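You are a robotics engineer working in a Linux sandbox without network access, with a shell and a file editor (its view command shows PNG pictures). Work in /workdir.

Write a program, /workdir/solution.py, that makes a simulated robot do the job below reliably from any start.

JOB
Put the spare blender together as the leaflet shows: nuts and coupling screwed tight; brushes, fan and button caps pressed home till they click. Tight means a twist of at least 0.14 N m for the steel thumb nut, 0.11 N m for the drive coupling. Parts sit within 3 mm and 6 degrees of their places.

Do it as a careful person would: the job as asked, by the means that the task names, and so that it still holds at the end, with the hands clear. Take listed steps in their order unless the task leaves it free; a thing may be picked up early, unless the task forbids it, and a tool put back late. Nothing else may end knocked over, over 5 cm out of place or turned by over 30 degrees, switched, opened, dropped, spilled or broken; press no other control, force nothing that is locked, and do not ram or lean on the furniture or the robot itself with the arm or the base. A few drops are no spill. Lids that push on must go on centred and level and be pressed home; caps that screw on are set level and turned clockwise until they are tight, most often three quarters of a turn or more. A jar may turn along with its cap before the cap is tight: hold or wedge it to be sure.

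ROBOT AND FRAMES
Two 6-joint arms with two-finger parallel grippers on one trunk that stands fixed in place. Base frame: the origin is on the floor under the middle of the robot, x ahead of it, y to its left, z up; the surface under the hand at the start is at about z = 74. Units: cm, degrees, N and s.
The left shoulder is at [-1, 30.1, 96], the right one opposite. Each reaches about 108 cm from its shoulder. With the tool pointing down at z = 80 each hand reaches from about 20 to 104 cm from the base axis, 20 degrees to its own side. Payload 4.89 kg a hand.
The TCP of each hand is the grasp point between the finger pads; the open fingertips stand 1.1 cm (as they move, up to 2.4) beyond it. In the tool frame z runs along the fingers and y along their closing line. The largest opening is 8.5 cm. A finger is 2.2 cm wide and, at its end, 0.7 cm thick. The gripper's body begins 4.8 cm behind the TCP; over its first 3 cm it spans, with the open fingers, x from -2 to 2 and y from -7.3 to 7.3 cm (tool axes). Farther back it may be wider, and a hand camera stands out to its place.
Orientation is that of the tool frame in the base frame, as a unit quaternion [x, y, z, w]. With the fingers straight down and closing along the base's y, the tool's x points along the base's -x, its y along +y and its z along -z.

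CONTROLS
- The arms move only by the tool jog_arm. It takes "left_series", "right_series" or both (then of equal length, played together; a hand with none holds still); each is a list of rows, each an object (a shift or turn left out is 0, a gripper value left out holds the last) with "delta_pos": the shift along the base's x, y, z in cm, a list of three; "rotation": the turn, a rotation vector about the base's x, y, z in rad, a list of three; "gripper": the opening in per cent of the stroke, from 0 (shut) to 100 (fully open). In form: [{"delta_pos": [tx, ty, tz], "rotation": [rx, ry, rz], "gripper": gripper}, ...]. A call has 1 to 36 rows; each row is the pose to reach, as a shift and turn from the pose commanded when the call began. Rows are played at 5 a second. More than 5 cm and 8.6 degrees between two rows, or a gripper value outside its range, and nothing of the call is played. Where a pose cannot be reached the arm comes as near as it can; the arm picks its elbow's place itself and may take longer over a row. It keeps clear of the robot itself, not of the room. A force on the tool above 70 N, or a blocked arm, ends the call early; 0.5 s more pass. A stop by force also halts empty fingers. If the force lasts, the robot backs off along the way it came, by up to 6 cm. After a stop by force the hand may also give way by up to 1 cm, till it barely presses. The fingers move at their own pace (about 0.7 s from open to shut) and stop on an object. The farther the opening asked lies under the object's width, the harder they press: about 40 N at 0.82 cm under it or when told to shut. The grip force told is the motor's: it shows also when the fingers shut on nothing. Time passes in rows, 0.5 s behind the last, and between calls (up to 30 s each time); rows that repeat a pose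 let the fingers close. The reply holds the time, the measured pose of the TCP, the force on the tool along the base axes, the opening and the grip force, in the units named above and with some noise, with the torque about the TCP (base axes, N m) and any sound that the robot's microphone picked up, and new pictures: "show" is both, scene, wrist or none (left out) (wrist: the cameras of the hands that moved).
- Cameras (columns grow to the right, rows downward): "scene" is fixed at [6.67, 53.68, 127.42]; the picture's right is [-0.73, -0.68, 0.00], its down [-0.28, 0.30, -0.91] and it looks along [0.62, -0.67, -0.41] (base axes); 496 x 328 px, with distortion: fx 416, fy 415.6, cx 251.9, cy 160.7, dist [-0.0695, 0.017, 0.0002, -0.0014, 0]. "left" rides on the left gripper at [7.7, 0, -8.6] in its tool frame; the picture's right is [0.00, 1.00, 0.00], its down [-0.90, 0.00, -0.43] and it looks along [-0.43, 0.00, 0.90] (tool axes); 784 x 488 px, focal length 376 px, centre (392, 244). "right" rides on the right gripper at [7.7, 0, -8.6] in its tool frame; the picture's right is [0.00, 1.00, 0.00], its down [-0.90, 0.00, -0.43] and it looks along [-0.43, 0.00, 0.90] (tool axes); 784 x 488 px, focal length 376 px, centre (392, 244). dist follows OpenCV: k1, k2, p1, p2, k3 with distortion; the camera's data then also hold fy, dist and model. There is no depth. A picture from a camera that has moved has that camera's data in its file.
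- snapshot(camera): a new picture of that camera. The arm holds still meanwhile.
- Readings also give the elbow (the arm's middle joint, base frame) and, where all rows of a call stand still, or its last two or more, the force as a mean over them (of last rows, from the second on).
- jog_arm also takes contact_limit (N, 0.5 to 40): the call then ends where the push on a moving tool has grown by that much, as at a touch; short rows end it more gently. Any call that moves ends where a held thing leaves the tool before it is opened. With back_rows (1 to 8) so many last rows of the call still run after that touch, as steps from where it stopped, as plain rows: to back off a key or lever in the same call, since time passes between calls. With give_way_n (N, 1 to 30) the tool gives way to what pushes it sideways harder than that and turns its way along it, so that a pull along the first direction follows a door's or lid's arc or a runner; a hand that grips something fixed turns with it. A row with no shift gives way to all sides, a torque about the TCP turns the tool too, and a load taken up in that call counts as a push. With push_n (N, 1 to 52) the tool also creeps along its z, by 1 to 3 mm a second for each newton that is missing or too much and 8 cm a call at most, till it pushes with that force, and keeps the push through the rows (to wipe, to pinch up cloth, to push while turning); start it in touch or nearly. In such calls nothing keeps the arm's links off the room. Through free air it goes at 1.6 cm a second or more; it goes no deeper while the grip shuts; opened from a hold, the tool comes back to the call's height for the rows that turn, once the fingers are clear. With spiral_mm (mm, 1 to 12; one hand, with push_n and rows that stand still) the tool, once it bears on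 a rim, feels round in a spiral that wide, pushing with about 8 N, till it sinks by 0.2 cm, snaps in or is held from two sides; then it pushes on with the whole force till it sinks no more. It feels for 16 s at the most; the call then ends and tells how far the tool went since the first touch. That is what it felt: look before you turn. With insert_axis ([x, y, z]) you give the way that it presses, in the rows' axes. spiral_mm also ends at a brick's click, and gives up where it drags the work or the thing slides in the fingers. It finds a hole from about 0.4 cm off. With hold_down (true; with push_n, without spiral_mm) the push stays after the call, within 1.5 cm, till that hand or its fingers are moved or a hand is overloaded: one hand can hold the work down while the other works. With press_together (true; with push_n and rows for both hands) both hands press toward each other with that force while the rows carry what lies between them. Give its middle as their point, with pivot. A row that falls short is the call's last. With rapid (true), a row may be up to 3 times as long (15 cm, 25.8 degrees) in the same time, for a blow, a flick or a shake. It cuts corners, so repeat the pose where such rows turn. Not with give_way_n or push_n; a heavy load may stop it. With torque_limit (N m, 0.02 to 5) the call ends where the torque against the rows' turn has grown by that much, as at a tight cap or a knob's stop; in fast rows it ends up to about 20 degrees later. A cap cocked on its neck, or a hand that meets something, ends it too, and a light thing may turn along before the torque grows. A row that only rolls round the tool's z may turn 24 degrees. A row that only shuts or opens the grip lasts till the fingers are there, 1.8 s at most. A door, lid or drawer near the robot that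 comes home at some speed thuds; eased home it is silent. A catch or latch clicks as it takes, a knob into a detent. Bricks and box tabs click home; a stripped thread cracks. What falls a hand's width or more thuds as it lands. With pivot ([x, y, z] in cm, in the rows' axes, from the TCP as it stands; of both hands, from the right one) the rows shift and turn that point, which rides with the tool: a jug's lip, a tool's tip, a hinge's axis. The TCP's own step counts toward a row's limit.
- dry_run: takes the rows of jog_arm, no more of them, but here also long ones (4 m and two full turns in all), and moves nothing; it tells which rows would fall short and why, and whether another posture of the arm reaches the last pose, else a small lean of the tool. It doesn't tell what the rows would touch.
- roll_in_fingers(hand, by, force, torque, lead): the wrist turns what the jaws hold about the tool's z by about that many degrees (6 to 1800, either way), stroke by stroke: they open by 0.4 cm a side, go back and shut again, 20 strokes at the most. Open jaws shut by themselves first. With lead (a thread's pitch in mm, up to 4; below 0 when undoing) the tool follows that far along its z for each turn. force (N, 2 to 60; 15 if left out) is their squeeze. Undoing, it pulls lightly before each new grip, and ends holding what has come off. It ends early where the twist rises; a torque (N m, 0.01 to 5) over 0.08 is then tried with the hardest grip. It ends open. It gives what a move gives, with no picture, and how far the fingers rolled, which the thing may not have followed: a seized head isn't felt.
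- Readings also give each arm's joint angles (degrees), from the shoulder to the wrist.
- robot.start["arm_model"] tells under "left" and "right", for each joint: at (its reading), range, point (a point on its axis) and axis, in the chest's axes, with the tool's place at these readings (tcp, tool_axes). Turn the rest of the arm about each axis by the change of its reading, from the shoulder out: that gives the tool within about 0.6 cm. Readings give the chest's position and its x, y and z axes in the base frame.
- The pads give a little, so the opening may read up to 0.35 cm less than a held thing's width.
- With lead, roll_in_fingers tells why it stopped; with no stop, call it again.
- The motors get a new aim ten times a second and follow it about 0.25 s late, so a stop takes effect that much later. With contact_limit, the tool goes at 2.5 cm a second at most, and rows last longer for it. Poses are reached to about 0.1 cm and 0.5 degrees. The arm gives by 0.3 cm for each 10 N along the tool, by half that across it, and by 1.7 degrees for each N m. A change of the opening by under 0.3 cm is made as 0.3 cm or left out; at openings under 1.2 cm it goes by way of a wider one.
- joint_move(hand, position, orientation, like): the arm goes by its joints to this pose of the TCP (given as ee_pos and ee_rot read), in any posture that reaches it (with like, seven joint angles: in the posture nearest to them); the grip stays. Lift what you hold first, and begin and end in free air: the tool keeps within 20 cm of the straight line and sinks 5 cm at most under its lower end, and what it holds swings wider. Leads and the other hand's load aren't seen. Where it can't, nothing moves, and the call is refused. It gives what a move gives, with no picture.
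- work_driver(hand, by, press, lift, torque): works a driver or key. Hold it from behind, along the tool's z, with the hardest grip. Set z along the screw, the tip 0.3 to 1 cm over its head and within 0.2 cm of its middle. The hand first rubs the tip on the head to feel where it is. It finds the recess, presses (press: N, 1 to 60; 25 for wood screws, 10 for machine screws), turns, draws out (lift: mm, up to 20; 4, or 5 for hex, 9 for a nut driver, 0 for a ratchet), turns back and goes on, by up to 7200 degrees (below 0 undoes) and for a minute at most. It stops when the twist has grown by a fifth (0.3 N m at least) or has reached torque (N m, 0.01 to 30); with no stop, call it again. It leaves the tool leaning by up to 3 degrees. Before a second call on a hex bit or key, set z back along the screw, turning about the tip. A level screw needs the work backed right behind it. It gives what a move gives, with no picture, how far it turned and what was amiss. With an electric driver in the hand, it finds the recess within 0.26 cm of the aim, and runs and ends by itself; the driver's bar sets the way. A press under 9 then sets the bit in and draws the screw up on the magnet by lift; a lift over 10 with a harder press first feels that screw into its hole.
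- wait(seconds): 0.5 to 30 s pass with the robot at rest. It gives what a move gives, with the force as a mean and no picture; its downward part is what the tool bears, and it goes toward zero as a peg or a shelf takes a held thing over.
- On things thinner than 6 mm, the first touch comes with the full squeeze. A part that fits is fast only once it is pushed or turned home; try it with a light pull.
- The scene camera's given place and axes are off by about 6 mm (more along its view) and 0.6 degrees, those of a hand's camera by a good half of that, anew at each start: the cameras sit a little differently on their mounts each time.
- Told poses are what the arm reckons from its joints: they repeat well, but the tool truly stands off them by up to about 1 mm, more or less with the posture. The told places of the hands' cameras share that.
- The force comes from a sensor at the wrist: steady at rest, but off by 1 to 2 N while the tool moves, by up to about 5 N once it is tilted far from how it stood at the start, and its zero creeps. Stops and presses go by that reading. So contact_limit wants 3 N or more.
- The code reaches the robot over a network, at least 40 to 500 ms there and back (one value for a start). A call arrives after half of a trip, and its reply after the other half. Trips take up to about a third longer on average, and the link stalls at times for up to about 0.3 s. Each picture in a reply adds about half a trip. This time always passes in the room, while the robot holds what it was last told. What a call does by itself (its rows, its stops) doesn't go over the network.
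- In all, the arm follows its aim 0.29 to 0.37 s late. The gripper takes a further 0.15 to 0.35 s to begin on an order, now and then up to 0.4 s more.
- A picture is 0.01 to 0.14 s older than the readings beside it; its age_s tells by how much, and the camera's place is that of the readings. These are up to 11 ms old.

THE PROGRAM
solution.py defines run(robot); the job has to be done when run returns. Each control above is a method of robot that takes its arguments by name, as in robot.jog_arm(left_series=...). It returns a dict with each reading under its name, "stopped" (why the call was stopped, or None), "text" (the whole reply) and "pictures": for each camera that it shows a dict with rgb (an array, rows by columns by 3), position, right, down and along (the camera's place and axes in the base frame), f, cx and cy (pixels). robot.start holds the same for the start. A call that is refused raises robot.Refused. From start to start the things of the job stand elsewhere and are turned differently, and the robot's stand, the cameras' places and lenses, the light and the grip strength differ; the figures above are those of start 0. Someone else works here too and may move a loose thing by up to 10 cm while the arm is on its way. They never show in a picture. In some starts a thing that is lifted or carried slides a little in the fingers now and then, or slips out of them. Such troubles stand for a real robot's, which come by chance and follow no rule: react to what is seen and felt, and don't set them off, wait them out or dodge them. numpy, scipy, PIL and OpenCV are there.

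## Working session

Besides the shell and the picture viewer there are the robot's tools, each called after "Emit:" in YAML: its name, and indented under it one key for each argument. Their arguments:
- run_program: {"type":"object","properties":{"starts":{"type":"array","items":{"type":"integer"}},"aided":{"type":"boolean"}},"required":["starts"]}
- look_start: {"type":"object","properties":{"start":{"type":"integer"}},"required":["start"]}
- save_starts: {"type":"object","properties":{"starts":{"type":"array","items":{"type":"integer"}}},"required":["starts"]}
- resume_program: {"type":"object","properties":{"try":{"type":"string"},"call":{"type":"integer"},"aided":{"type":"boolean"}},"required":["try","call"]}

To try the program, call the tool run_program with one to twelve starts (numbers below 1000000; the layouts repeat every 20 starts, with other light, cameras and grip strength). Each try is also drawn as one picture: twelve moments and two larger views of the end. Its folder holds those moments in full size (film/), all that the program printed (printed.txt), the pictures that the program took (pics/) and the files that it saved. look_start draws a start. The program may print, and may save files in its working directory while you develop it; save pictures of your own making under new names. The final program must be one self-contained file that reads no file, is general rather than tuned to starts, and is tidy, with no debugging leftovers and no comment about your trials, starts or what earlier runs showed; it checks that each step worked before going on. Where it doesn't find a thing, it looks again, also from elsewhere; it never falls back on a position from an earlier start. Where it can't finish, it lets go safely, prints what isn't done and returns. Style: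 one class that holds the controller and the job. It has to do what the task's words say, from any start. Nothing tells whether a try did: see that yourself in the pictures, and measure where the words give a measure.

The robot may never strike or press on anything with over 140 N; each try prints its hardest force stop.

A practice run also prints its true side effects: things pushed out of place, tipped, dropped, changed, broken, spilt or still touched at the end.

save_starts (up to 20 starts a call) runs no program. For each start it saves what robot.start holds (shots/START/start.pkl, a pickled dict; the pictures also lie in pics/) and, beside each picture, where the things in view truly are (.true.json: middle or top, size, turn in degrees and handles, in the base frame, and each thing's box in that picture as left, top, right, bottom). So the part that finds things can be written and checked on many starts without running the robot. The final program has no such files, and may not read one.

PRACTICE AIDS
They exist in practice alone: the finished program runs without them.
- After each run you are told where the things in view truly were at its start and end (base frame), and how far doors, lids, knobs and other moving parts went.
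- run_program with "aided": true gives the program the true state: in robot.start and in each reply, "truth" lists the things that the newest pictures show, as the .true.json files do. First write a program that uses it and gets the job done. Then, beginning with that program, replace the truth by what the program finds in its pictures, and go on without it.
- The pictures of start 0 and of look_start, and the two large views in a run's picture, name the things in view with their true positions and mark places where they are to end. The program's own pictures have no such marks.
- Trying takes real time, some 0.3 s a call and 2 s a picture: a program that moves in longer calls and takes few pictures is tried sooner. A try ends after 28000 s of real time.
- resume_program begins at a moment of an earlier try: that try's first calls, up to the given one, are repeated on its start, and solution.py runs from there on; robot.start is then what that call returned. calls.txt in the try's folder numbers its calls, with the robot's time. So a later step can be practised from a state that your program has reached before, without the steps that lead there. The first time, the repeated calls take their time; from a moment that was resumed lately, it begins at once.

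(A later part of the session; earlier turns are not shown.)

```bash
cd /workdir; sed -n 1,420p final/solution.py
```

```text
"""Puts the spare blender together.

The hand cameras find the parts by laying the edges of simple solid models on their pictures. Each part is then
taken, carried over its seat, felt into it, pressed or screwed home and checked. Units: cm, degrees, N and s.
"""
from functools import lru_cache
from itertools import islice, product
from types import SimpleNamespace as Record

import cv2
import numpy as np
from numpy.linalg import inv as inverse, norm
from scipy.optimize import least_squares
from scipy.spatial import cKDTree
from scipy.spatial.transform import Rotation

TABLE = 74.0
PAIR = (-1, 1)
HANDS = ('right', 'left')
OTHER = dict(zip(HANDS, HANDS[::-1]))
MISHAPS = RuntimeError, ValueError, IndexError
TOP, FOOT, SIDES = 1, 2, 4
ALL = TOP | FOOT | SIDES
MIX = np.array([[0.4, 0.9, 0.3], [0.45, -0.9, 0.5], [0.15, 0, -0.8]], np.float32)
UNMIX = inverse(MIX)

# Log brightness, red over green and green over blue, all against the table's wood; then their tolerances.
PAINTS = {
    'wood': (0.0, 0.0, 0.0, 0.7, 0.07, 0.09), 'orange': (-0.25, 0.44, 0.36, 0.5, 0.16, 0.22),
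    'white': (0.45, -0.17, -0.26, 0.3, 0.08, 0.12), 'cream': (0.3, -0.14, -0.19, 0.45, 0.07, 0.1),
    'steel': (-0.05, -0.18, -0.32, 0.4, 0.08, 0.12), 'grey': (-0.6, -0.21, -0.36, 0.4, 0.08, 0.12),
    'black': (-1.1, -0.17, -0.32, 0.45, 0.1, 0.15), 'brass': (-0.4, 0.05, 0.65, 0.55, 0.12, 0.3),
    'lacquer': (-0.9, -0.8, 0.08, 0.6, 0.35, 0.25), 'navy': (-0.6, -0.4, -0.95, 0.6, 0.25, 0.35),
    'green': (-0.35, -0.72, 0.3, 0.5, 0.25, 0.22), 'blue': (-0.4, -0.8, -0.8, 0.5, 0.3, 0.25),
    'yellow': (-0.05, -0.02, 0.85, 0.5, 0.12, 0.3), 'red': (-0.45, 0.85, -0.38, 0.5, 0.3, 0.22),
    'nylon': (-0.15, -0.18, -0.28, 0.55, 0.06, 0.08),
}


def frame(position=(0, 0, 0), turn=(0, 0, 0)):
    pose = np.eye(4)
    pose[:3, :3] = Rotation.from_rotvec(np.radians(turn)).as_matrix()
    pose[:3, 3] = position
    return pose


def spin(angle):
    return frame(turn=(0, 0, angle))


def pointing(position, yaw=0.0, lean=0.0):
    return frame(position, (0, 0, yaw)) @ frame(turn=(0, 180 + lean, 0))


def shifted(pose, shift):
    pose = pose.copy()
    pose[:3, 3] += shift
    return pose


def raised(pose, height):
    return shifted(pose, (0, 0, height))


def turned(pose, turn):
    return frame(pose[:3, 3], turn) @ shifted(pose, -pose[:3, 3])


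def levelled(pose, height):
    return frame((*pose[:2, 3], height), (0, 0, np.degrees(np.arctan2(pose[1, 0], pose[0, 0]))))


def carry(pose, points):
    return np.asarray(points) @ pose[:3, :3].T + pose[:3, 3]


def turn_of(matrix):
    return np.degrees(Rotation.from_matrix(matrix[:3, :3]).as_rotvec())


def slab(x, y, half_x, half_y, corner, low, high, paint=None, edges=ALL, hole=False):
    return x, y, half_x, half_y, corner, low, high, edges, hole, list(PAINTS).index(paint) if paint else -1


def disc(x, y, radius, low, high, paint=None, edges=ALL):
    return slab(x, y, radius, radius, radius, low, high, paint, edges)


def bore(x, y, radius, low, high, edges=TOP):
    return slab(x, y, radius, radius, radius, low, high, None, edges, True)


def distances(solids, points):
    points = points[..., None, :]
    gap_x = np.abs(points[..., 0] - solids[:, 0]) - solids[:, 2] + solids[:, 4]
    gap_y = np.abs(points[..., 1] - solids[:, 1]) - solids[:, 3] + solids[:, 4]
    flat = np.hypot(gap_x.clip(0), gap_y.clip(0)) + np.maximum(gap_x, gap_y).clip(None, 0) - solids[:, 4]
    tall = np.maximum(solids[:, 5] - points[..., 2], points[..., 2] - solids[:, 6]) - 0.1 * solids[:, 8]
    return np.hypot(flat.clip(0), tall.clip(0)) + np.maximum(flat, tall).clip(None, 0)


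def distance(solids, points):
    each, holes = distances(solids, points), solids[:, 8] > 0
    nearest = each[..., ~holes].min(-1)
    return np.maximum(nearest, -each[..., holes].min(-1)) if holes.any() else nearest


def bounds(solids):
    middle = np.array([0, 0, (solids[:, 5].min() + solids[:, 6].max()) / 2])
    across = (norm(np.abs(solids[:, :2]) + solids[:, 2:4] - solids[:, 4:5], axis=1) + solids[:, 4]).max()
    return middle, across, np.hypot(across, np.ptp(solids[:, 5:7]) / 2)


def cast(solids, pose, origins, ends, margin=0.0):
    """The way that each ray goes till it enters the solids; infinite where it misses them."""
    origins, ends = np.broadcast_arrays(carry(inverse(pose), origins), carry(inverse(pose), ends))
    lengths = norm(ends - origins, axis=1)
    ways = (ends - origins) / lengths[:, None]
    middle, _, size = bounds(solids)
    along = ((middle - origins) * ways).sum(1)
    live = np.flatnonzero((((middle - origins) ** 2).sum(1) - along ** 2 < size ** 2) & (along > -size))
    gone, limit = np.maximum(along - size, 0.07), np.minimum(along + size, lengths - margin)
    hits = np.full(len(origins), np.inf)
    while len(live):
        gap = distance(solids, origins[live] + ways[live] * gone[live, None])
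        hits[live[gap < -0.02]] = gone[live[gap < -0.02]]
        gone[live] += np.maximum(gap, 0.05 + 0.02 * np.minimum(gone[live], 3))
        live = live[(gap >= -0.02) & (gone[live] < limit[live])]
    return hits


def rim(half_x, half_y, corner, step):
    pieces = []
    for quarter in range(4):
        a, b = (half_y, half_x) if quarter % 2 else (half_x, half_y)
        count = int(round(2 * (b - corner) / step))
        along = ((np.arange(count) + 0.5) / max(count, 1) * 2 - 1) * (b - corner)
        line = np.array([a + 1j * along, np.full(count, 1j)])
        count = max(int(round(np.pi / 2 * corner / step)), 3 * (corner == a))
        arc = np.exp(0.5j * np.pi * (np.arange(count) + 0.5) / max(count, 1))
        bend = np.array([complex(a - corner, b - corner) + corner * arc, 1j * arc])
        pieces.append(np.hstack([line, bend]) * 1j ** quarter)
    return np.hstack(pieces)


def outline(solids, eye, step):
    """Points on the edges that may show from the eye, and the edges' directions."""
    rows = [np.zeros((0, 6))]
    for x, y, half_x, half_y, corner, low, high, edges, _, _ in solids[solids[:, 7] > 0]:
        at, way = rim(half_x, half_y, corner, step)
        for flag, z in ((TOP, high), (FOOT, low)):
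            if int(edges) & flag:
                rows.append(np.c_[x + at.real, y + at.imag, np.full(len(at), z), way.real, way.imag, 0 * at.real])
        toward = complex(eye[0] - x, eye[1] - y)
        if int(edges) & SIDES and corner == half_x == half_y and abs(toward) > corner:
            sides = [corner * np.exp(1j * (np.angle(toward) + j * np.arccos(corner / abs(toward)))) for j in PAIR]
        elif int(edges) & SIDES and corner == 0:
            sides = [complex(i * half_x, j * half_y) for i, j in product(PAIR, PAIR)]
        else:
            sides = []
        for side in sides:
            heights = np.arange(low + step / 2, high, step)
            rows.append(np.outer(heights, (0, 0, 1, 0, 0, 0)) + (x + side.real, y + side.imag, 0, 0, 0, 1))
    rows = np.vstack(rows)
    return rows[:, :3], rows[:, 3:]


def patches(solids, pose, eye, count=16):
    """Points of the painted surfaces that face the eye, and the numbers of their paints."""
    middle, _, size = bounds(solids)
    middle = carry(pose, middle)
    across = np.linalg.svd((middle - eye)[None])[2][1:]
    line = np.linspace(-size, size, count)
    ends = 2 * (middle + np.array(list(product(line, line))) @ across) - eye
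    hits = cast(solids, pose, eye[None], ends)
    ways = (ends - eye)[np.isfinite(hits)]
    points = eye + ways * (hits[np.isfinite(hits)] / norm(ways, axis=1))[:, None]
    filled = solids[solids[:, 8] == 0]
    paints = filled[distances(filled, carry(inverse(pose), points)).argmin(1), 9].astype(int)
    return points[paints >= 0], paints[paints >= 0]


STUDS = [(2.2 + 2.7 * i, 2.7 * j) for i in PAIR for j in PAIR]
RODS = [(-2.6, 5.5 * j) for j in PAIR]
BUTTONS = {'green': (-5.8, 4.8), 'blue': (-5.8, 1.6), 'yellow': (-5.8, -1.6), 'red': (-5.8, -4.8)}
SHAPES = {name: np.array(solids, float) for name, solids in {
    'plate': [slab(0, 0, 8.3, 7, 1.45, 0, 1.53, 'grey', TOP), disc(-5.7, -4.5, 1.07, 1.53, 2.75, 'black'),
              bore(-5.7, -4.5, 0.85, 1.63, 2.75, 0), slab(-5.5, 1.6, 0.67, 3.47, 0.1, 1.53, 2.96, 'black')]
             + [disc(x, y, 0.25, 1.53, 4.15, None, 0) for x, y in STUDS]
             + [disc(x, y, 0.26, 1.53, 11.1, None, SIDES) for x, y in RODS]
             + [disc(x, y, 0.3, 11.1, 12.88, None, SIDES) for x, y in RODS]
             + [disc(x, y, 0.19, 12.8, 13.0, None, TOP) for x, y in RODS],
    'block': [slab(0, 0, 1.4, 4.18, 0.3, 0, 1.93, 'grey', TOP)] + [bore(0, 2.4 * j, 0.33, 0.2, 1.93) for j in PAIR],
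    'holder': [slab(0, 0, 2.0, 3.98, 0.4, 0, 1.3, 'grey', TOP), slab(0, 0, 0.145, 3.07, 0, 0.2, 1.3, None, TOP, True)],
    'mount': [disc(0, 0, 0.79, 0, 1.38, 'orange'), bore(0, 0, 0.32, 0, 1.38, TOP | FOOT)],
    'motor': [slab(0, 0, 3.48, 4.19, 0.55, 0, 0.4, 'grey', TOP), disc(0, 0, 2.2, 0.4, 5.1, 'steel', TOP),
              disc(0, 0, 2.56, 1.4, 4.1), disc(0, 0, 1.89, 5.1, 5.5, 'steel', TOP),
              disc(0, 0, 0.39, 5.5, 10.25, None, TOP | SIDES)]
             + [bore(2.7 * i, 2.7 * j, 0.36, 0, 0.4) for i in PAIR for j in PAIR]
             + [disc(0, 3.35 * j, 0.75, 0.4, 3.78, 'black') for j in PAIR]
             + [bore(0, 3.35 * j, 0.33, 2, 3.78) for j in PAIR],
    'brush': [disc(0, 0, 0.31, 0.1, 1.5, 'black', FOOT | SIDES), disc(0, 0, 0.68, 1.5, 2.88, 'brass')],
    'fan': [disc(0, 0, 2.7, 0, 0.15, 'nylon', TOP), disc(0, 0, 2.4, 0.15, 1.2, 'nylon', 0),
            disc(0, 0, 0.8, 0, 1.35, 'nylon', TOP), bore(0, 0, 0.41, 0, 1.35)],
    'capacitor': [disc(0, 0, 0.79, 0, 3.0, 'navy', FOOT | SIDES), disc(0, 0, 0.77, 3.0, 3.17, 'steel', TOP)],
    'board': [slab(0, 0, 0.1, 3, 0, 0, 5.5, 'lacquer'), slab(-0.6, 1.58, 0.5, 0.8, 0, 2.0, 3.2, 'black'),
              slab(-0.2, -1.22, 0.1, 0.87, 0, 2.2, 2.9, 'black', 0)],
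    'housing': [slab(0, 0, 8.3, 7, 1.45, 0, 9.2, 'cream'), slab(0, 0, 7.92, 6.62, 1.07, 0, 9.2, None, TOP | FOOT, True)],
    'deck': [slab(0, 0, 8.3, 7, 1.45, 0, 0.55, 'grey', TOP), disc(2.2, 0, 4.4, 0.55, 2.15, 'grey', TOP),
             bore(2.2, 0, 4.0, 0.65, 2.15), bore(2.2, 0, 0.55, 0, 0.55)]
            + [bore(x, y, 0.34, 0, 0.55) for x, y in RODS]
            + [disc(x, y, 0.87, 0.45, 0.6, None, TOP) for x, y in BUTTONS.values()]
            + [disc(x, y, 0.28, 0.55, 1.3, None, 0) for x, y in BUTTONS.values()],
    'nut': [disc(0, 0, 0.74, 0, 0.6, 'steel'), disc(0, 0, 1.03, 0.6, 1.98, 'steel'),
            bore(0, 0, 0.3, 0, 1.98), bore(0, 0, 0.34, 0, 0.4, FOOT)],
    'seal': [disc(0, 0, 1.3, 0, 0.88, 'white'), bore(0, 0, 0.42, 0, 0.88, TOP | FOOT)],
    'coupling': [disc(0, 0, 1.49, 0, 1.37, 'black'), disc(0, 0, 0.05, 1.37, 2.0, None, 0), bore(0, 0, 0.42, 0, 0.9, FOOT)],
    **{colour: [disc(0, 0, 1.02, 0, 1.15, colour), disc(0, 0, 0.86, 1.15, 1.3, colour, TOP), bore(0, 0, 0.33, 0, 0.7, FOOT)]
       for colour in BUTTONS},
    'vents': [slab(0, 0, 8.3, 7, 1.45, 0, 9.2)]
             + [slab(0, 7 * j, 3, 0.02, 0, z, z, None, TOP, True) for j in PAIR for z in np.linspace(2, 3.8, 7)],
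    'shaft': [disc(0, 0, 0.25, -0.1, 0, None, TOP), disc(0, 0, 0.41, -1.0, -0.3, None, TOP)],
    'rod': [disc(0, 0, 0.18, -0.1, 0, None, TOP), disc(0, 0, 0.33, -1.3, -0.15, None, TOP | SIDES)],
}.items()}


def reach_of_tips(width):
    return 2.43 - 0.0235 * (width - 1) ** 2


def finger_solids(width):
    tip, swing = reach_of_tips(width), np.arccos((width / 2 - 0.57) / 5.75) - 1.0
    knuckle = np.array([3.06 + 3.17 * np.cos(swing), 3.17 * np.sin(swing) - 8.35])
    link = np.linspace((width / 2 + 2.55, tip - 5.1), knuckle, 4)
    solids = []
    for j in PAIR:
        solids += [slab(0, j * (width / 2 + 0.37), 1.12, 0.37, 0, tip - 3.9, tip + 0.03),
                   slab(0, j * (width / 2 + 1.0), 0.85, 0.35, 0, tip - 3.9, tip - 0.6),
                   slab(0, j * (width / 2 + 1.7), 1.6, 1.65, 0, tip - 6.0, tip - 3.8),
                   slab(0, j * (width / 4 + 1.2), 2.0, 0.9 + width / 4 * 0.5, 0, -8.0, tip - 4.0)]
        for (near, low), (far, high) in zip(link, link[1:]):
            solids.append(slab(0, j * (max(near, far) - 0.6), 1.6, 1.4, 0, high - 0.8, low))
    return np.array(solids, float)


def hand_solids(width):
    return np.vstack([finger_solids(width), slab(0, 0, 2, 4.5, 0, -8, -4.8), slab(0, 0, 3.1, 4.3, 1, -10, -7.8),
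                      disc(0, 0, 4, -20, -10), slab(-4.3, 0, 1.3, 1.8, 0, -12, -8.2), slab(6.6, 0, 3.5, 1.6, 0, -12, -8.1)])


@lru_cache(None)
def skin(kind):
    points = []
    for x, y, half_x, half_y, corner, low, high, *_ in SHAPES[kind]:
        at = rim(half_x, half_y, corner, 0.3 + 0.025 * half_x)[0] + complex(x, y)
        points += [np.c_[at.real, at.imag, np.full(len(at), z)] for z in np.linspace(high, low, int(high - low) + 2)]
    return np.vstack(points)


def corners(solids):
    signs = np.array(list(product(PAIR, PAIR, PAIR)))
    middles = np.c_[solids[:, :2], solids[:, 5:7].mean(1)]
    halves = np.c_[solids[:, 2:4], np.ptp(solids[:, 5:7], axis=1) / 2]
    return middles[:, None] + halves[:, None] * signs


def posture(hand, pose):
    """The arm's posture for a pose of its tool, with balls that cover its links; None if out of reach."""
    mirror = np.array([1, 1 if hand == 'right' else -1, 1.0])
    base, up = np.array([6, -42, 96.0]), np.array([0, 0, 1.0])
    tool_x, tool_z = pose[:3, 0] * mirror, pose[:3, 2] * mirror
    wrist = pose[:3, 3] * mirror - base - 24.2 * tool_z
    if norm(wrist[:2]) < 25:
        return None
    swing = np.arctan2(wrist[1], wrist[0]) - np.arcsin(13.4 / norm(wrist[:2]))
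    out, side = np.array([np.cos(swing), np.sin(swing), 0]), np.array([-np.sin(swing), np.cos(swing), 0])
    pitch = np.arctan2(-tool_z @ out, -tool_z[2])
    link = out * np.cos(pitch) - up * np.sin(pitch)
    end = wrist - 10 * link - 12.7 * side
    bend = ((end @ out) ** 2 + end[2] ** 2 - 42.5 ** 2 - 39.2 ** 2) / (2 * 42.5 * 39.2)
    if abs(bend) >= 1:
        return None
    bend = np.arccos(bend)
    lift = np.arctan2(end @ out, end[2]) - np.arctan2(39.2 * np.sin(bend), 42.5 + 39.2 * np.cos(bend))
    roll = np.arctan2(-tool_x @ np.cross(tool_z, link), -tool_x @ link)
    elbow = 42.5 * (out * np.sin(lift) + up * np.cos(lift)) + 0.7 * side
    balls = [(elbow + side, 6.0), ((elbow + 2 * end) / 3, 6.0), ((elbow + 6 * end) / 7, 6.0), (end, 6.1),
             (end + 6 * side, 4.3), (wrist - 11.8 * link, 4.3), (wrist - 5 * link, 4.3),
             (wrist - 1.8 * tool_z, 4.3), (wrist + 5 * tool_z, 4.0)]
    return Record(bend=np.degrees(bend), roll=np.degrees(roll), skew=np.degrees(np.arcsin(tool_z @ side)),
                  balls=np.array([[*((centre + base) * mirror), radius] for centre, radius in balls]))


def hull(arm, tool):
    """Balls that cover an arm with its hand."""
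    return np.vstack([arm.balls, np.c_[carry(tool, [(0, 0, -2), (0, 0, -10), (7, 0, -10)]), (5, 5, 4)]])


def sample(image, pixels):
    flat = pixels.reshape(-1, 2).astype(np.float32)
    flat = np.vstack([flat, np.zeros((-len(flat) % 1024 or 1024, 2), np.float32)]).reshape(-1, 1024, 2)
    values = cv2.remap(image, flat, None, cv2.INTER_LINEAR)
    return values.reshape(-1, *image.shape[2:])[:pixels.size // 2].reshape(*pixels.shape[:-1], *image.shape[2:])


def edge_field(mixed):
    """Per pixel the doubled angle of the gradient, as a vector that nears length 1 on a clear edge."""
    dx, dy = (cv2.Sobel(mixed, cv2.CV_32F, *order) / 8 for order in ((1, 0), (0, 1)))
    xx, xy, yy = (cv2.transform(a * b, np.ones((1, 3), np.float32)) for a, b in ((dx, dx), (dx, dy), (dy, dy)))
    return np.dstack([xx - yy, 2 * xy]) / (xx + yy + (0.03 * (mixed[..., 0] + 25)) ** 2)[..., None]


def shade_of(mixed):
    """Log brightness, red over green and green over blue."""
    return np.log((mixed @ UNMIX).clip(0) + 8) @ np.array([[1 / 3, 1, 0], [1 / 3, -1, 1], [1 / 3, 0, -1]], np.float32)


def likeness(shades, paints):
    table = np.array(list(PAINTS.values()), np.float32)[paints]
    return np.exp(-0.5 * (((shades - table[..., :3]) / table[..., 3:]) ** 2).sum(-1))


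def stance(kind, tilt):
    """The pose of a thing that rests at the origin, tipped over by a multiple of 90 degrees."""
    if kind == 'board' and not tilt:
        return frame((0, 0, 0.2), (0, -3.5, 0))
    pose = frame(turn=(tilt, 0, 0) if (kind, tilt) == ('housing', 90) else (0, tilt, 0)) @ frame(-bounds(SHAPES[kind])[0])
    return raised(pose, -carry(pose, corners(SHAPES[kind]))[..., 2].min())


def pinch(point, yaw, lean, width):
    """The tool pose that brings the lowest corners of pads, this far apart, down to the point."""
    aside = np.clip(lean / 45, -1, 1) * 1.1
    pose = pointing(point, yaw, lean) @ frame((aside, 0, -reach_of_tips(width)))
    return raised(pose, (1.1 - abs(aside)) * np.sin(np.radians(abs(lean))))


def short_of(plan, gap):
    """The tool's pose a little before a planned grasp: over it, or off the open end of a bulky thing."""
    pose = plan.thing.pose
    back = -np.sign(plan.hold[2, 2]) * pose[:3, 2] if plan.thing.kind in BULKY else np.array([0, 0, 1])
    return shifted(pose @ inverse(plan.hold), gap * back)


def between(start, goal, step, detour=0):
    """Tool poses on the way from one to the other, with lean and yaw changing evenly."""
    def split(pose):
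        axis = np.cross((0, 0, -1), pose[:3, 2])
        lean = axis / (norm(axis) + 1e-9) * np.degrees(np.arctan2(norm(axis), -pose[2, 2]))
        level = frame(turn=-lean) @ pose
        return np.r_[pose[:3, 3], lean, np.degrees(np.arctan2(-level[1, 0], -level[0, 0]))]
    a, b = split(start), split(goal)
    b[6] = a[6] + (b[6] - a[6] + 180) % 360 - 180 + 360 * detour
    count = int(max(norm(b[:3] - a[:3]) / step, (norm(b[3:6] - a[3:6]) + abs(b[6] - a[6])) / 8)) + 1
    return [frame(c[:3], c[3:6]) @ pointing((0, 0, 0), c[6]) for c in np.linspace(a, b, count + 1)[1:]]


def route(hand, start, goal, step=4.0):
    """The way between two tool poses on which the wrist stays within half a turn of its middle."""
    for detour in (0, 1, -1):
        path = between(start, goal, step, detour)
        rolls = [arm.roll for arm in (posture(hand, pose) for pose in [start] + path) if arm]
        if np.abs(np.diff(rolls)).max(initial=0) < 90:
            return path
    return between(start, goal, step)


def part(count=1, period=0, width=0.0, low=0.0, holds=((0, 0, None),), squeeze=1.0, tilts=(0,), offsets=(0,)):
    """Number, the turn after which it looks the same (0: any), and where and how hard the fingers take it."""
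    return Record(count=count, period=period, width=width, low=low, holds=holds, squeeze=squeeze, tilts=tilts,
                  offsets=offsets)


KINDS = {
    'deck': part(1, 360, 0.55, 0.8, [(2.2 + 4.15 * np.cos(np.radians(a)), 4.15 * np.sin(np.radians(a)), a + 90)
                                     for a in range(105, 256, 15)]),
    'plate': part(1, 360),
    'housing': part(1, 180, 0.38, 6.7, [(8.11 * j, y, 90) for j in PAIR for y in (-3, 0, 3)]
                    + [(x, 6.81 * j, 0) for j in PAIR for x in (-4, -2, 0, 2, 4)], tilts=(0, 90, 270)),
    'motor': part(1, 180, 5.1, 3.9, [(0, 0, yaw) for yaw in range(30, 151, 15)]),
    'block': part(1, 180),
    'board': part(1, 360, 0.2, 3.6, [(0, 0, 90)], tilts=(0, 90, 270)),
    'holder': part(1, 180),
    'fan': part(width=5.4, low=0.15),
    'coupling': part(width=2.98, low=0.25, tilts=(0, 90, 180)),
    'seal': part(width=2.6, low=0.15, squeeze=0.8),
    **{colour: part(width=2.04, low=0.25, tilts=(0, 90, 180)) for colour in BUTTONS},
    'mount': part(4, width=1.58, low=0.4, squeeze=0.5, tilts=(0, 90)),
    'nut': part(2, width=2.08, low=0.6, tilts=(0, 90, 180)),
    'capacitor': part(width=1.58, low=1.7, squeeze=0.6, tilts=(0, 90, 180)),
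    'brush': part(2, width=1.36, low=2.0, tilts=(0, 90, 180), offsets=(0, -0.45, 0.45)),
}


def step(kind, host, at, entry, caught, short=0.0, tight=False, click=False, twist=0.0, guide=None):
    """A part's seat on its host; how far above that it first touches, how far above it its guide has surely caught it,
    and how far above it the fingers let go; how it is made fast, and what it goes onto."""
    return Record(kind=kind, host=host, seat=frame(at), entry=entry - short, caught=caught - short, short=short,
                  tight=tight or click, click=click, twist=twist, guide=guide)


STEPS = [
    *(step('mount', 'plate', (x, y, 1.53), 2.62, 2.0, short=0.8) for x, y in STUDS),
    step('motor', 'plate', (2.2, 0, 2.98), 1.2, 0.5),
    *(step('brush', 'motor', (0, 3.35 * j, 2.26), 1.4, 0.95, click=True) for j in PAIR),
    step('fan', 'motor', (0, 0, 5.5), 4.85, 1.0, click=True, guide='shaft'),
    step('capacitor', 'plate', (-5.7, -4.5, 1.6), 1.15, 0.45),
    step('board', 'plate', (-5.5, 1.6, 1.7), 1.25, 0.6),
    step('housing', 'plate', (0, 0, 1.6), 11.6, 0.45),
    step('deck', 'plate', (0, 0, 10.78), 2.6, 0.45),
    *(step('nut', 'deck', (x, y, 0.65), 1.42, 1.05, twist=0.14, guide='rod') for x, y in RODS),
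    step('seal', 'deck', (2.2, 0, 0.54), 2.04, 1.76, tight=True, guide='shaft'),
    step('coupling', 'seal', (0, 0, 0.9), 1.14, 0.85, twist=0.11),
    *(step(colour, 'deck', (x, y, 0.73), 0.7, 0.32, click=True) for colour, (x, y) in BUTTONS.items()),
]
BULKY = ('motor', 'housing', 'deck')
STANDS = {'brush': 'block', 'board': 'holder'}
HANDOVER = frame((62, 0, 101), (0, 0, -45)) @ frame(turn=(12, 0, 0))
MOUNT_DOUBT = [0.4] * 6
LEANS = (0, -15, 15, -30, 30, -45, 45)
```

```bash
cd /workdir; sed -n 420,900p final/solution.py
```

```text
LEANS = (0, -15, 15, -30, 30, -45, 45)
AREA = (18, -75), (112, 40)
CELL = 0.25
LEVELS = np.array([0.2, 0.7, 1.3, 2.0, 3.2, 5.3, 9.2, 15.5])


@lru_cache(None)
def template(kind, tilt):
    """Edge points with their directions, and surface points with their paints, as seen from above."""
    solids, pose = SHAPES[kind], stance(kind, tilt)
    eye, size = np.array([0.01, 0.0, 500.0]), bounds(solids)[1]
    points, ways = outline(solids, carry(inverse(pose), eye), 0.2 + 0.07 * size)
    points, ways = carry(pose, points), ways @ pose[:3, :3].T
    keep = (np.abs(ways[:, 2]) < 0.7) & np.isinf(cast(solids, pose, points, eye[None]))
    spots, paints = patches(solids, pose, eye, 40)
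    some = np.random.default_rng(0).permutation(len(spots))[:40]
    return points[keep], np.arctan2(ways[keep, 1], ways[keep, 0]), spots[some], paints[some]


class Job:
    def __init__(self, robot):
        self.robot = robot
        self.state = dict(robot.start)
        self.mount_error = {hand: np.eye(4) for hand in HANDS}
        self.wood = {}
        self.things = []
        self.decoys = []
        self.plate = None
        self.load = None
        self.clicked = False
        self.scans = 0
        self.wall = self.front = self.leaflet = self.middle = self.border = self.vacant = self.parked = None

    # ---- pictures ----

    def view_of(self, picture, hand, tool, width):
        told = frame(picture['position'])
        told[:3, :3] = Rotation.from_matrix(np.c_[picture['right'], picture['down'], picture['along']]).as_matrix()
        mixed = cv2.GaussianBlur(picture['rgb'].astype(np.float32), (0, 0), 0.7) @ MIX
        view = Record(hand=hand, told=told, focal=picture['f'], centre=np.array([picture['cx'], picture['cy']]) - 0.5,
                      mixed=mixed, edges=edge_field(mixed), clear=np.full(mixed.shape[:2], 255, np.uint8), held=[])
        for pixels in self.project(view, carry(tool, corners(finger_solids(width)))):
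            cv2.fillConvexPoly(view.clear, cv2.convexHull(pixels.clip(-5000, 5000).astype(np.int32)), 0)
        view.clear = cv2.erode(view.clear, np.ones((9, 9), np.uint8), borderValue=0)
        return view

    def camera(self, view):
        return view.told @ self.mount_error[view.hand]

    def project(self, view, points):
        local = carry(inverse(self.camera(view)), points)
        return local[..., :2] / np.maximum(local[..., 2:], 1e-3) * view.focal + view.centre

    def unhidden(self, view, points, bodies):
        seen = sample(view.clear, self.project(view, points)) > 127
        for solids, pose in [*bodies, *view.held]:
            seen[seen] = np.isinf(cast(solids, pose, points[seen], self.camera(view)[None, :3, 3], 2))
        return seen

    def contour(self, view, bodies, screens=(), spacing=4.0):
        eye = self.camera(view)[:3, 3]
        points, ways = [], []
        for solids, pose in bodies:
            at, way = outline(solids, carry(inverse(pose), eye), spacing * norm(eye - pose[:3, 3]) / view.focal)
            points.append(carry(pose, at))
            ways.append(way @ pose[:3, :3].T)
        points, ways = np.vstack(points), np.vstack(ways)
        keep = norm(np.cross(points - eye, ways), axis=1) > 0.3 * norm(points - eye, axis=1)
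        keep[keep] = self.unhidden(view, points[keep], [*bodies, *screens])
        return points[keep], ways[keep]

    def normals(self, view, points, ways):
        pixels = self.project(view, points)
        along = self.project(view, points + 0.01 * ways) - pixels
        return pixels, along[..., ::-1] * (-1, 1) / (norm(along, axis=-1, keepdims=True) + 1e-12)

    def edge_match(self, view, points, ways, field):
        pixels, normal = self.normals(view, points, ways)
        field = sample(field, pixels)
        return field[..., 0] * (normal[..., 0] ** 2 - normal[..., 1] ** 2) + field[..., 1] * 2 * normal.prod(-1)

    def mark_match(self, views, kind, pose, screens):
        """How well a thing's holes, the board's black block or a tipped housing's vents show; a third if turned away."""
        tipped = kind == 'housing' and abs(pose[2, 2]) < 0.9
        rims = SHAPES['vents' if tipped else kind].copy()
        rims[:, 7] *= (0, 1, 0) if kind == 'board' else rims[:, 8]
        matches = []
        for view in views:
            eye = carry(inverse(pose), self.camera(view)[:3, 3])
            if kind == 'board' or tipped or abs(eye[2]) > 0.28 * norm(eye):
                matches += list(self.edge_match(view, *self.contour(view, [(rims, pose)], screens), view.edges))
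        return (sum(matches) + 2) / (len(matches) + 6)

    def shades_at(self, view, points):
        return shade_of(sample(view.mixed, self.project(view, points))) - self.wood[view.hand]

    def shadow(self, view, solids, pose):
        """How much darker than elsewhere the table is around a thing."""
        middle, _, size = bounds(solids)
        ring = rim(size + 1, size + 1, size + 1, 0.5)[0]
        shades = self.shades_at(view, carry(pose, middle) + np.c_[ring.real, ring.imag, np.zeros(len(ring))])
        return np.clip(-np.median(np.r_[shades[likeness(shades, 0) > 0.3, 0], 0, 0, 0]), 0, 0.8)

    def paint_match(self, views, solids, pose, screens):
        found = []
        for view in views:
            points, paints = patches(solids, pose, self.camera(view)[:3, 3])
            seen = self.unhidden(view, points, screens)
            shades, shadow = self.shades_at(view, points[seen]), self.shadow(view, solids, pose)
            found.append(np.maximum(likeness(shades, paints[seen]), likeness(shades + (shadow, 0, 0), paints[seen])))
        found = np.hstack(found)
        return found.sum() / (len(found) + 1)

    def overlap(self, views, kind, pose, screens):
        """How well the shape of a thing covers what is not bare table around it."""
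        middle, _, size = bounds(SHAPES[kind])
        line = np.linspace(-size - 0.8, size + 0.8, 26)
        grid = np.array([cell for cell in product(line, line) if norm(cell) < size + 0.8])
        common = either = 0
        for view in views:
            eye = self.camera(view)[:3, 3]
            points = carry(pose, middle) + grid @ np.linalg.svd((carry(pose, middle) - eye)[None])[2][1:]
            points = points[self.unhidden(view, points, ())]
            for solids, place in screens:
                if norm(place[:2, 3] - pose[:2, 3]) < 25:
                    points = points[np.isinf(cast(solids, place, eye[None], 2 * points - eye))]
            foreign = np.clip(norm(self.shades_at(view, points)[:, 1:] / (0.07, 0.09), axis=1) - 1.5, 0, 1)
            inside = np.isfinite(cast(SHAPES[kind], pose, eye[None], 2 * points - eye))
            common, either = common + (foreign * inside).sum(), either + np.maximum(foreign, inside).sum()
        return (common + 7) / (either + 10)

    @staticmethod
    def nearest_edges(view, pixels, normal, span):
        steps = np.arange(-span - 1.5, span + 1.6, 0.5)
        line = pixels[:, None] + normal[:, None] * steps[:, None]
        across = normal[:, None, ::-1] * (-1, 1)
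        profile = sum(sample(view.mixed, line + k * across) for k in (-1, 0, 1)) / 3
        slope = norm(profile[:, 2:] - profile[:, :-2], axis=2)
        strength = slope[:, 1:-1] / (profile[:, 2:-2, 0] + 25)
        peaks = (slope[:, 1:-1] >= slope[:, :-2]) & (slope[:, 1:-1] > slope[:, 2:])
        merit = np.sqrt(strength) * peaks * np.exp(-(steps[2:-2] / span) ** 2)
        index, best = np.arange(len(pixels)), merit.argmax(1)
        before, here, after = (slope[index, best + k] for k in range(3))
        offset = steps[2 + best] + 0.25 * np.clip((before - after) / np.minimum(before - 2 * here + after, -1e-6), -1, 1)
        return offset, np.clip((strength[index, best] - 0.015) / 0.08, 0, 1) * peaks[index, best]

    def fit(self, views, bodies, pose, doubt, screens=(), spans=(5, 3, 2, 1.5), axes=np.eye(3), calibrate=False):
        """Lays the edges of bodies, given relative to the pose, on those of the views.

        The doubt tells how far the pose may be off along and about the axes."""
        stiffness = 1 / np.r_[doubt, MOUNT_DOUBT if calibrate else []] ** 2
        total = np.zeros(len(stiffness))
        for number, span in enumerate(spans):
            if number in (0, 2):
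                placed = [(solids, pose @ offset) for solids, offset in bodies]
                contours = [self.contour(view, placed, screens) for view in views]
                contours = [(carry(inverse(pose), points), ways @ pose[:3, :3]) for points, ways in contours]
            rows, offsets, weights = [], [], []
            for view, (points, ways) in zip(views, contours):
                points, camera = carry(pose, points), self.camera(view)
                pixels, normal = self.normals(view, points, ways @ pose[:3, :3].T)
                offset, weight = self.nearest_edges(view, pixels, normal, span)
                local = carry(inverse(camera), points)
                pull = np.c_[normal, -(normal * local[:, :2]).sum(1) / local[:, 2]] * view.focal / local[:, 2:]
                world = pull @ camera[:3, :3].T
                row = [world @ axes, np.radians(np.cross(points - pose[:3, 3], world)) @ axes]
                rows.append(np.hstack(row + [-pull, -np.radians(np.cross(local, pull))] * calibrate))
                offsets.append(offset)
                weights.append(weight / max(1.0, np.sqrt(len(weight) / 20)))
            rows, offsets, weights = np.vstack(rows), np.hstack(offsets), np.hstack(weights)
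            step = np.zeros(len(total))
            for scale in np.geomspace(span, max(0.5, span / 5), 6):
                robust = 2 * weights / (1 + ((rows @ step - offsets) / scale) ** 2)
                information = rows.T * robust @ rows + np.diag(stiffness)
                step = np.linalg.solve(information, rows.T @ (robust * offsets) - stiffness * total)
            total += step
            pose = shifted(turned(pose, axes @ step[3:6]), axes @ step[:3])
            if calibrate:
                self.mount_error[views[0].hand] = self.mount_error[views[0].hand] @ frame(step[6:9], step[9:])
        matches = np.hstack([self.edge_match(view, carry(pose, points), ways @ pose[:3, :3].T, view.edges)
                             for view, (points, ways) in zip(views, contours)])
        return Record(pose=pose, match=matches.sum() / (len(matches) + 3), count=len(matches))

    def sweep(self, view, bodies, pose, radius, yaws=(0,), screens=()):
        """The pose on a level grid around the given one whose edges match best."""
        step = max(2.0 * norm(self.camera(view)[:3, 3] - pose[:3, 3]) / view.focal, radius / 12)
        line = np.arange(-int(radius / step), int(radius / step) + 1) * step
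        shifts = np.array(list(product(line, line, [0])))
        field = cv2.GaussianBlur(view.edges, (0, 0), 1.5)
        best = -9, pose
        for yaw in yaws:
            trial = turned(pose, (0, 0, yaw))
            points, ways = self.contour(view, [(solids, trial @ offset) for solids, offset in bodies], screens, 6)
            scores = self.edge_match(view, points + shifts[:, None], ways, field).sum(1) / (len(points) + 3)
            if scores.max() > best[0]:
                best = scores.max(), shifted(trial, shifts[scores.argmax()])
        return best[1]

    def chart(self, views, low, high, floor=TABLE):
        """Top views of the area between two corners, one for each level over the floor: mean edges and shades."""
        shape = tuple(np.ceil((np.array(high) - low) / CELL).astype(int))
        x, y = np.array(low, float)[:, None, None] + CELL * np.indices(shape)
        chart = Record(low=np.array(low, float), shape=shape, x=x, y=y, floor=floor, edges=[], shades=[], maps={},
                       bare=np.zeros(shape))
        for level in LEVELS:
            total = np.zeros((*shape, 6), np.float32)
            plane = np.array([[0, CELL / 2, low[0] - CELL / 4], [CELL / 2, 0, low[1] - CELL / 4],
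                              [0, 0, floor + level], [0, 0, 1]])
            for view in views:
                lens = np.array([[view.focal, 0, view.centre[0]], [0, view.focal, view.centre[1]], [0, 0, 1]])
                warp = lens @ inverse(self.camera(view))[:3] @ plane
                mixed, clear = (cv2.warpPerspective(image, warp, (2 * shape[1], 2 * shape[0]),
                                                    flags=cv2.INTER_LINEAR | cv2.WARP_INVERSE_MAP)
                                for image in (view.mixed, view.clear))
                edges, mixed, clear = (cv2.resize(image, shape[::-1], interpolation=cv2.INTER_AREA)
                                       for image in (edge_field(mixed), mixed, clear))
                shade, eye = shade_of(mixed) - self.wood[view.hand], self.camera(view)[:2, 3]
                weight = (clear > 252) / (1 + ((x - eye[0]) ** 2 + (y - eye[1]) ** 2) / 20 ** 2) ** 2
                total += np.dstack([edges, shade, np.ones(shape, np.float32)]) * weight[..., None].astype(np.float32)
                if level == LEVELS[0]:
                    chart.bare = np.maximum(chart.bare, likeness(shade, 0) * (clear > 252))
            total /= total[..., 5:] + 1e-3
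            chart.edges.append(cv2.GaussianBlur(total[..., :2], (0, 0), 0.6))
            chart.shades.append(total[..., 2:5])
        return chart

    @staticmethod
    def evidence(chart, level, feature):
        """A chart's map of edges in one of eight directions, or of a paint (features from 8 on), with a border."""
        if (level, feature) not in chart.maps:
            angle = 2 * np.pi * feature / 8
            found = (likeness(chart.shades[level], feature - 8) if feature >= 8
                     else chart.edges[level] @ np.array([np.cos(angle), -np.sin(angle)], np.float32))
            chart.maps[level, feature] = np.pad(found, 48)
        return chart.maps[level, feature]

    def spot(self, chart, kind, tilt, count, allowed=True):
        """The likeliest poses of a thing on a chart, each with its score."""
        points, angles, spots, paints = template(kind, tilt)
        period = 360 if tilt % 180 else KINDS[kind].period
        yaws = np.arange(0, period, min(15, 45 / bounds(SHAPES[kind])[1] + 0.4)) if period else [0]
        places = np.vstack([points, spots])
        levels = np.abs(places[:, 2:] - LEVELS).argmin(1)
        rows, columns = chart.shape
        best, turns = np.zeros(chart.shape, np.float32), np.zeros(chart.shape)
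        for yaw in yaws:
            cells = np.round(carry(spin(yaw), places)[:, :2] / CELL).astype(int) + 48
            features = np.r_[np.round((angles + np.radians(yaw)) * 8 / np.pi).astype(int) % 8, paints + 8]
            sums = np.zeros((2, rows, columns), np.float32)
            for (row, column), level, feature in zip(cells, levels, features):
                sums[int(feature >= 8)] += self.evidence(chart, level, feature)[row:row + rows, column:column + columns]
            score = np.sqrt(sums[0].clip(0) * sums[1] / (len(points) * len(spots))) * allowed
            turns[score > best] = yaw
            np.maximum(best, score, best)
        found = []
        for _ in range(count):
            cell = np.unravel_index(best.argmax(), best.shape)
            place = frame((chart.x[cell], chart.y[cell], chart.floor), (0, 0, turns[cell]))
            found.append((best[cell], place @ stance(kind, tilt)))
            best[np.hypot(chart.x - chart.x[cell], chart.y - chart.y[cell]) < 1.2 * bounds(SHAPES[kind])[1] + 0.7] = 0
        return found

    # ---- finding things ----

    def bodies(self, without=None):
        return [(SHAPES[thing.kind], thing.pose) for thing in self.things if thing is not without and not thing.lost]

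    def add(self, kind, pose):
        self.things.append(Record(kind=kind, pose=pose, lost=False, sure=False, fallen=False, seat=False, barred=[]))
        return self.things[-1]

    def examine(self, views, kind, pose, radius, screens=(), depth=0.03):
        """Fits a thing that rests near the pose to the views, of which the first counts most."""
        solids = SHAPES[kind]
        lying = abs(pose[2, 2]) < 0.9
        turn = min(8, 40 / bounds(solids)[1]) if lying or KINDS[kind].period else 0.01
        tilt = 3 if kind == 'board' else 0.1
        middle = frame(carry(pose, bounds(solids)[0]))
        body = [(solids, inverse(middle) @ pose)]
        if radius:
            middle = self.sweep(views[0], body, middle, radius, (0, -turn / 2, turn / 2) if turn > 1 else (0,), screens)
        if lying and kind == 'board':
            middle, depth = self.fit(views, body, middle, (1, 1, 1, 15, 15, 10), screens, (14, 12, 10, 8, 6)).pose, 0.3
        found = self.fit(views, body, middle, (0.5, 0.5, depth, tilt, tilt, turn), screens)
        found.pose = found.pose @ body[0][1]
        found.paint = self.paint_match(views, solids, found.pose, screens)
        return found

    def examine_askew(self, views, kind, seen, screens):
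        """Betters the fit of a thing that may rest askew on others, by guesses that stray from the best one so far."""
        middle = frame(carry(seen.pose, bounds(SHAPES[kind])[0]))
        body = [(SHAPES[kind], inverse(middle) @ seen.pose)]
        best = Record(pose=middle, match=self.examine(views, kind, seen.pose, 0, screens).match + 0.1)
        for stray in np.random.default_rng(0).normal(size=(60, 6)) * (1.2, 1.2, 1.2, 8, 8, 8):
            guess = shifted(turned(best.pose, stray[3:]), stray[:3])
            found = self.fit(views, body, guess, (1, 1, 1, 10, 10, 10), screens, (30, 24, 18, 12, 8, 5, 3, 2))
            if found.match > best.match and norm(found.pose[:3, 3] - middle[:3, 3]) < 6:
                best = found
        return self.examine(views, kind, best.pose @ body[0][1], 0, screens)

    def best_views(self, views, kind, pose, screens, count=2):
        shown = [len(self.contour(view, [(SHAPES[kind], pose)], screens)[0]) * (1.0 if view.hand == 'right' else 0.7)
                 for view in views]
        order = np.argsort(shown)[::-1]
        return [views[i] for i in order if views[i].hand == views[order[0]].hand][:count]

    @staticmethod
    def other_stances(kind, pose):
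        """The other ways in which a thing may stand or lie at the same place."""
        middle, tilts = bounds(SHAPES[kind])[0], KINDS[kind].tilts
        if kind == 'board':
            stride = 90 if abs(pose[2, 2]) < 0.9 else 180 if pose[2, 3] > TABLE + 10 else 360
            turns = list(product((0, 180), range(0, 360, stride)))[1:]
            return [pose @ frame(middle, (0, 0, face)) @ frame(turn=(turn, 0, 0)) @ frame(-middle) for face, turn in turns]
        if kind == 'housing':
            upward = np.eye(3)[np.abs(pose[2, :3]).argmax()]
            return [pose @ frame(middle, 180 * upward) @ frame(-middle)] if abs(pose[2, 2]) < 0.9 else []
        foot = (*carry(pose, middle)[:2], carry(pose, skin(kind))[:, 2].min())
        return [frame(foot, (0, 0, yaw)) @ stance(kind, tilt)
                for tilt in tilts if len(tilts) > 1 for yaw in range(0, 360, 20 if tilt == 90 else 360)]

    def recognise(self, views, kind, seen, screens, bias=1.0):
        """The likeliest of a fit and those in which the thing stands or lies otherwise at the same place."""
        others = self.other_stances(kind, seen.pose)
        options = [seen] + [self.examine(views, kind, pose, 1.2, screens, 0.1) for pose in others]
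        for option in options:
            sunk = max(0, TABLE - 0.25 - carry(option.pose, skin(kind))[:, 2].min())
            option.score = (np.cbrt(option.match * option.paint * self.overlap(views, kind, option.pose, screens))
                            * (0.8 + 0.6 * self.mark_match(views, kind, option.pose, screens)) / (1 + sunk))
            # An upturned nut shows all the edges of an upright one, and those of its collar besides.
            option.score *= 1.2 if kind == 'nut' and option.pose[2, 2] < -0.9 else 1
        return max(options, key=lambda option: option.score * (bias if option.pose[:3, 2] @ seen.pose[:3, 2] > 0.9 else 1))

    def room_on(self, chart, without=None):
        """How far each cell of the chart lies from the known things that stand on its floor."""
        free, cells = np.ones(chart.shape, np.uint8), np.dstack([chart.x, chart.y, np.full(chart.shape, chart.floor + 0.3)])
        for solids, pose in self.bodies(without):
            near = norm(cells[..., :2] - pose[:2, 3], axis=2) < 2 * bounds(solids)[2]
            free[near] &= distance(solids[solids[:, 8] == 0], carry(inverse(pose), cells[near])) > 0.1
        return cv2.distanceTransform(free, cv2.DIST_L2, 3) * CELL

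    def beside_others(self, chart, kind, host=None):
        """The cells of a chart where known things leave room for one of this kind."""
        return (self.room_on(chart, host) > 0.6 * SHAPES[kind][:, 2:4].max(0).min()) | (kind == 'board')

    def seek(self, views, chart, kind, tilts, count, allowed):
        """Things of a kind that the views show at allowed cells of the chart, the surest first."""
        found, screens = [], self.bodies()
        for tilt in tilts:
            for score, pose in self.spot(chart, kind, tilt, count + 2, allowed):
                if score > 0.12:
                    seen = self.examine(self.best_views(views, kind, pose, screens), kind, pose, 0.7, screens)
                    seen.score = np.sqrt(score * np.sqrt(max(seen.match, 0) * seen.paint))
                    found.append(seen)
        return sorted(found, key=lambda seen: -seen.score)

    def apart(self, kind, pose):
        """Tells whether a thing in this pose would be another one than those that are known."""
        middle = carry(pose, bounds(SHAPES[kind])[0])
        return all(distance(solids, carry(inverse(place), middle)) > -0.1
                   and norm(carry(place, bounds(solids)[0]) - middle) > 0.8 for solids, place in self.bodies())

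    def gauge_wood(self, views):
        for hand in {view.hand for view in views}:
            pixels = [view.mixed[::4, ::4][view.clear[::4, ::4] > 0] for view in views if view.hand == hand]
            shades = shade_of(np.vstack(pixels))
            self.wood[hand] = np.median(shades[(shades[:, 1] > 0.08) & (shades[:, 2] > 0.2)], axis=0)

    @staticmethod
    def table_on(chart):
        """The chart's bare wood, and the table that it outlines."""
        bare = cv2.morphologyEx((chart.bare > 0.3).astype(np.uint8), cv2.MORPH_OPEN, np.ones((5, 5), np.uint8))
        largest = max(cv2.findContours(bare, cv2.RETR_EXTERNAL, cv2.CHAIN_APPROX_SIMPLE)[0], key=cv2.contourArea)
        table = cv2.fillConvexPoly(np.zeros_like(bare), cv2.convexHull(largest), 1) > 0
        return (bare > 0) & table, table

    def find_bounds(self, chart, bare):
        """Where the table ends in front, at the wall on the right, and at the foot of the leaflet behind the plate."""
        row, column = np.round((self.plate.pose[:2, 3] - chart.low) / CELL).astype(int)
        reach = int(14 / CELL)
        across = bare[row - reach:row + reach].mean(0) > 0.15
        along = bare[:, column - reach:column + reach].mean(1) > 0.15
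        self.wall = chart.low[1] + CELL * across.argmax() - 0.5
        self.front = chart.low[0] + CELL * along.argmax()
        self.leaflet = chart.low[0] + CELL * (row + reach + np.r_[along[row + reach:], False].argmin())
        self.middle = self.plate.pose[1, 3]
        self.border = 2 * self.middle - self.wall + 1.5
        self.parked = {hand: hull(posture(hand, self.berth(hand)), self.berth(hand)) for hand in HANDS}

    def on_table(self, chart):
        """The cells of a chart that belong to this job's part of the table."""
        x, y = chart.x, chart.y
        off_leaflet = (x < self.leaflet) | (np.abs(y - self.middle) > 22)
        return off_leaflet & (x > self.front) & (y > self.wall) & (y < self.border)

    def may_lie(self, chart, host):
        """The cells of a chart where a thing can have come to rest: on the host, or on table that was bare."""
        if host:
            cells = np.dstack([chart.x, chart.y, np.full(chart.shape, chart.floor - 0.2)])
            return distance(SHAPES[host.kind][:1], carry(inverse(host.pose), cells)) < 0
        cells = np.dstack([chart.y - AREA[0][1], chart.x - AREA[0][0]]) / CELL
        return self.on_table(chart) & (sample(self.vacant, cells) > 0)

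    def find_plate(self, views, chart):
        """Finds the plate, after the deck that looks much like it; tells whether both are there."""
        bare, table = self.table_on(chart)
        self.things = []
        for kind in ('deck', 'plate'):
            found = self.seek(views, chart, kind, [0], 1, table & self.beside_others(chart, kind))
            if not found or found[0].score < 0.38:
                return False
            self.plate = self.add(kind, found[0].pose)
        self.find_bounds(chart, bare)
        return True

    def find_holder(self, views, board):
        """Finds the holder: under the board if that stands, else near its last place."""
        known = [thing for thing in self.things if thing.kind == 'holder']
        standing = board.pose[2, 2] > 0.9
        under = frame((*board.pose[:2, 3], TABLE), (0, 0, turn_of(board.pose)[2]))
        guess = under if standing or not known else known[0].pose
        screens = [] if standing else [(SHAPES['board'], board.pose)]
        views = self.best_views(views, 'holder', guess, screens)
        seen = self.examine(views, 'holder', guess, 0.7 if standing else 2, screens)
        if standing or not known or seen.match > 0.45:
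            self.things = [thing for thing in self.things if thing.kind != 'holder']
            self.add('holder', seen.pose)

    def find_parts(self, views, chart):
        allowed = self.table_on(chart)[1] & self.on_table(chart)
        for kind in (kind for kind in KINDS if kind not in ('deck', 'plate', 'holder')):
            free = allowed & self.beside_others(chart, kind)
            found = self.seek(views, chart, kind, [90 if kind == 'brush' else 0], KINDS[kind].count, free)
            for number in range(KINDS[kind].count):
                if number >= len(found) or found[number].score < 0.2:
                    self.add(kind, self.plate.pose).lost = True
                elif self.add(kind, found[number].pose).kind == 'board':
                    self.find_holder(views, self.things[-1])
        vacant = ((chart.bare > 0.2) | (self.room_on(chart) < 2)).astype(np.uint8)
        vacant = cv2.dilate(vacant, np.ones((3, 3), np.uint8))
        self.vacant = cv2.morphologyEx(vacant, cv2.MORPH_OPEN, np.ones((11, 11), np.uint8))

    # ---- moving ----

    def call(self, name, **arguments):
        try:
            reply = getattr(self.robot, name)(**arguments)
        except self.robot.Refused as refusal:
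            raise RuntimeError(f'a move was refused: {refusal}')
        self.state.update(reply)
        heard = ' '.join(line for line in reply['text'].splitlines() if line.startswith('heard'))
        self.clicked |= 'snap' in heard or 'click' in heard
        return reply

    def tool(self, hand):
        pose = frame(self.state[hand + '_ee_pos'])
        pose[:3, :3] = Rotation.from_quat(self.state[hand + '_ee_rot']).as_matrix()
        return pose

    def width(self, hand):
        return self.state[hand + '_width']

    def load_of(self, hand):
        return self.load if self.load and self.load.hand == hand else None

    def look(self, hand):
        picture = self.call('snapshot', camera=hand)['pictures'][hand]
        view = self.view_of(picture, hand, self.tool(hand), self.width(hand))
        if self.load_of(hand):
            view.held = [(SHAPES[self.load.thing.kind], self.tool(hand) @ self.load.hold)]
        return view

    def jog(self, hand, shifts, turns=None, opening=None, **options):
        rows = [{'delta_pos': [float(value) for value in shift]} for shift in shifts]
        for row, turn in zip(rows, turns or ()):
            row['rotation'] = np.radians(turn).tolist()
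        if opening is not None:
            rows[0]['gripper'] = float(np.clip(opening / 0.085, 0, 100))
        return self.call('jog_arm', **{hand + '_series': rows}, **options)

    def follow(self, hand, path, opening=None, **options):
```

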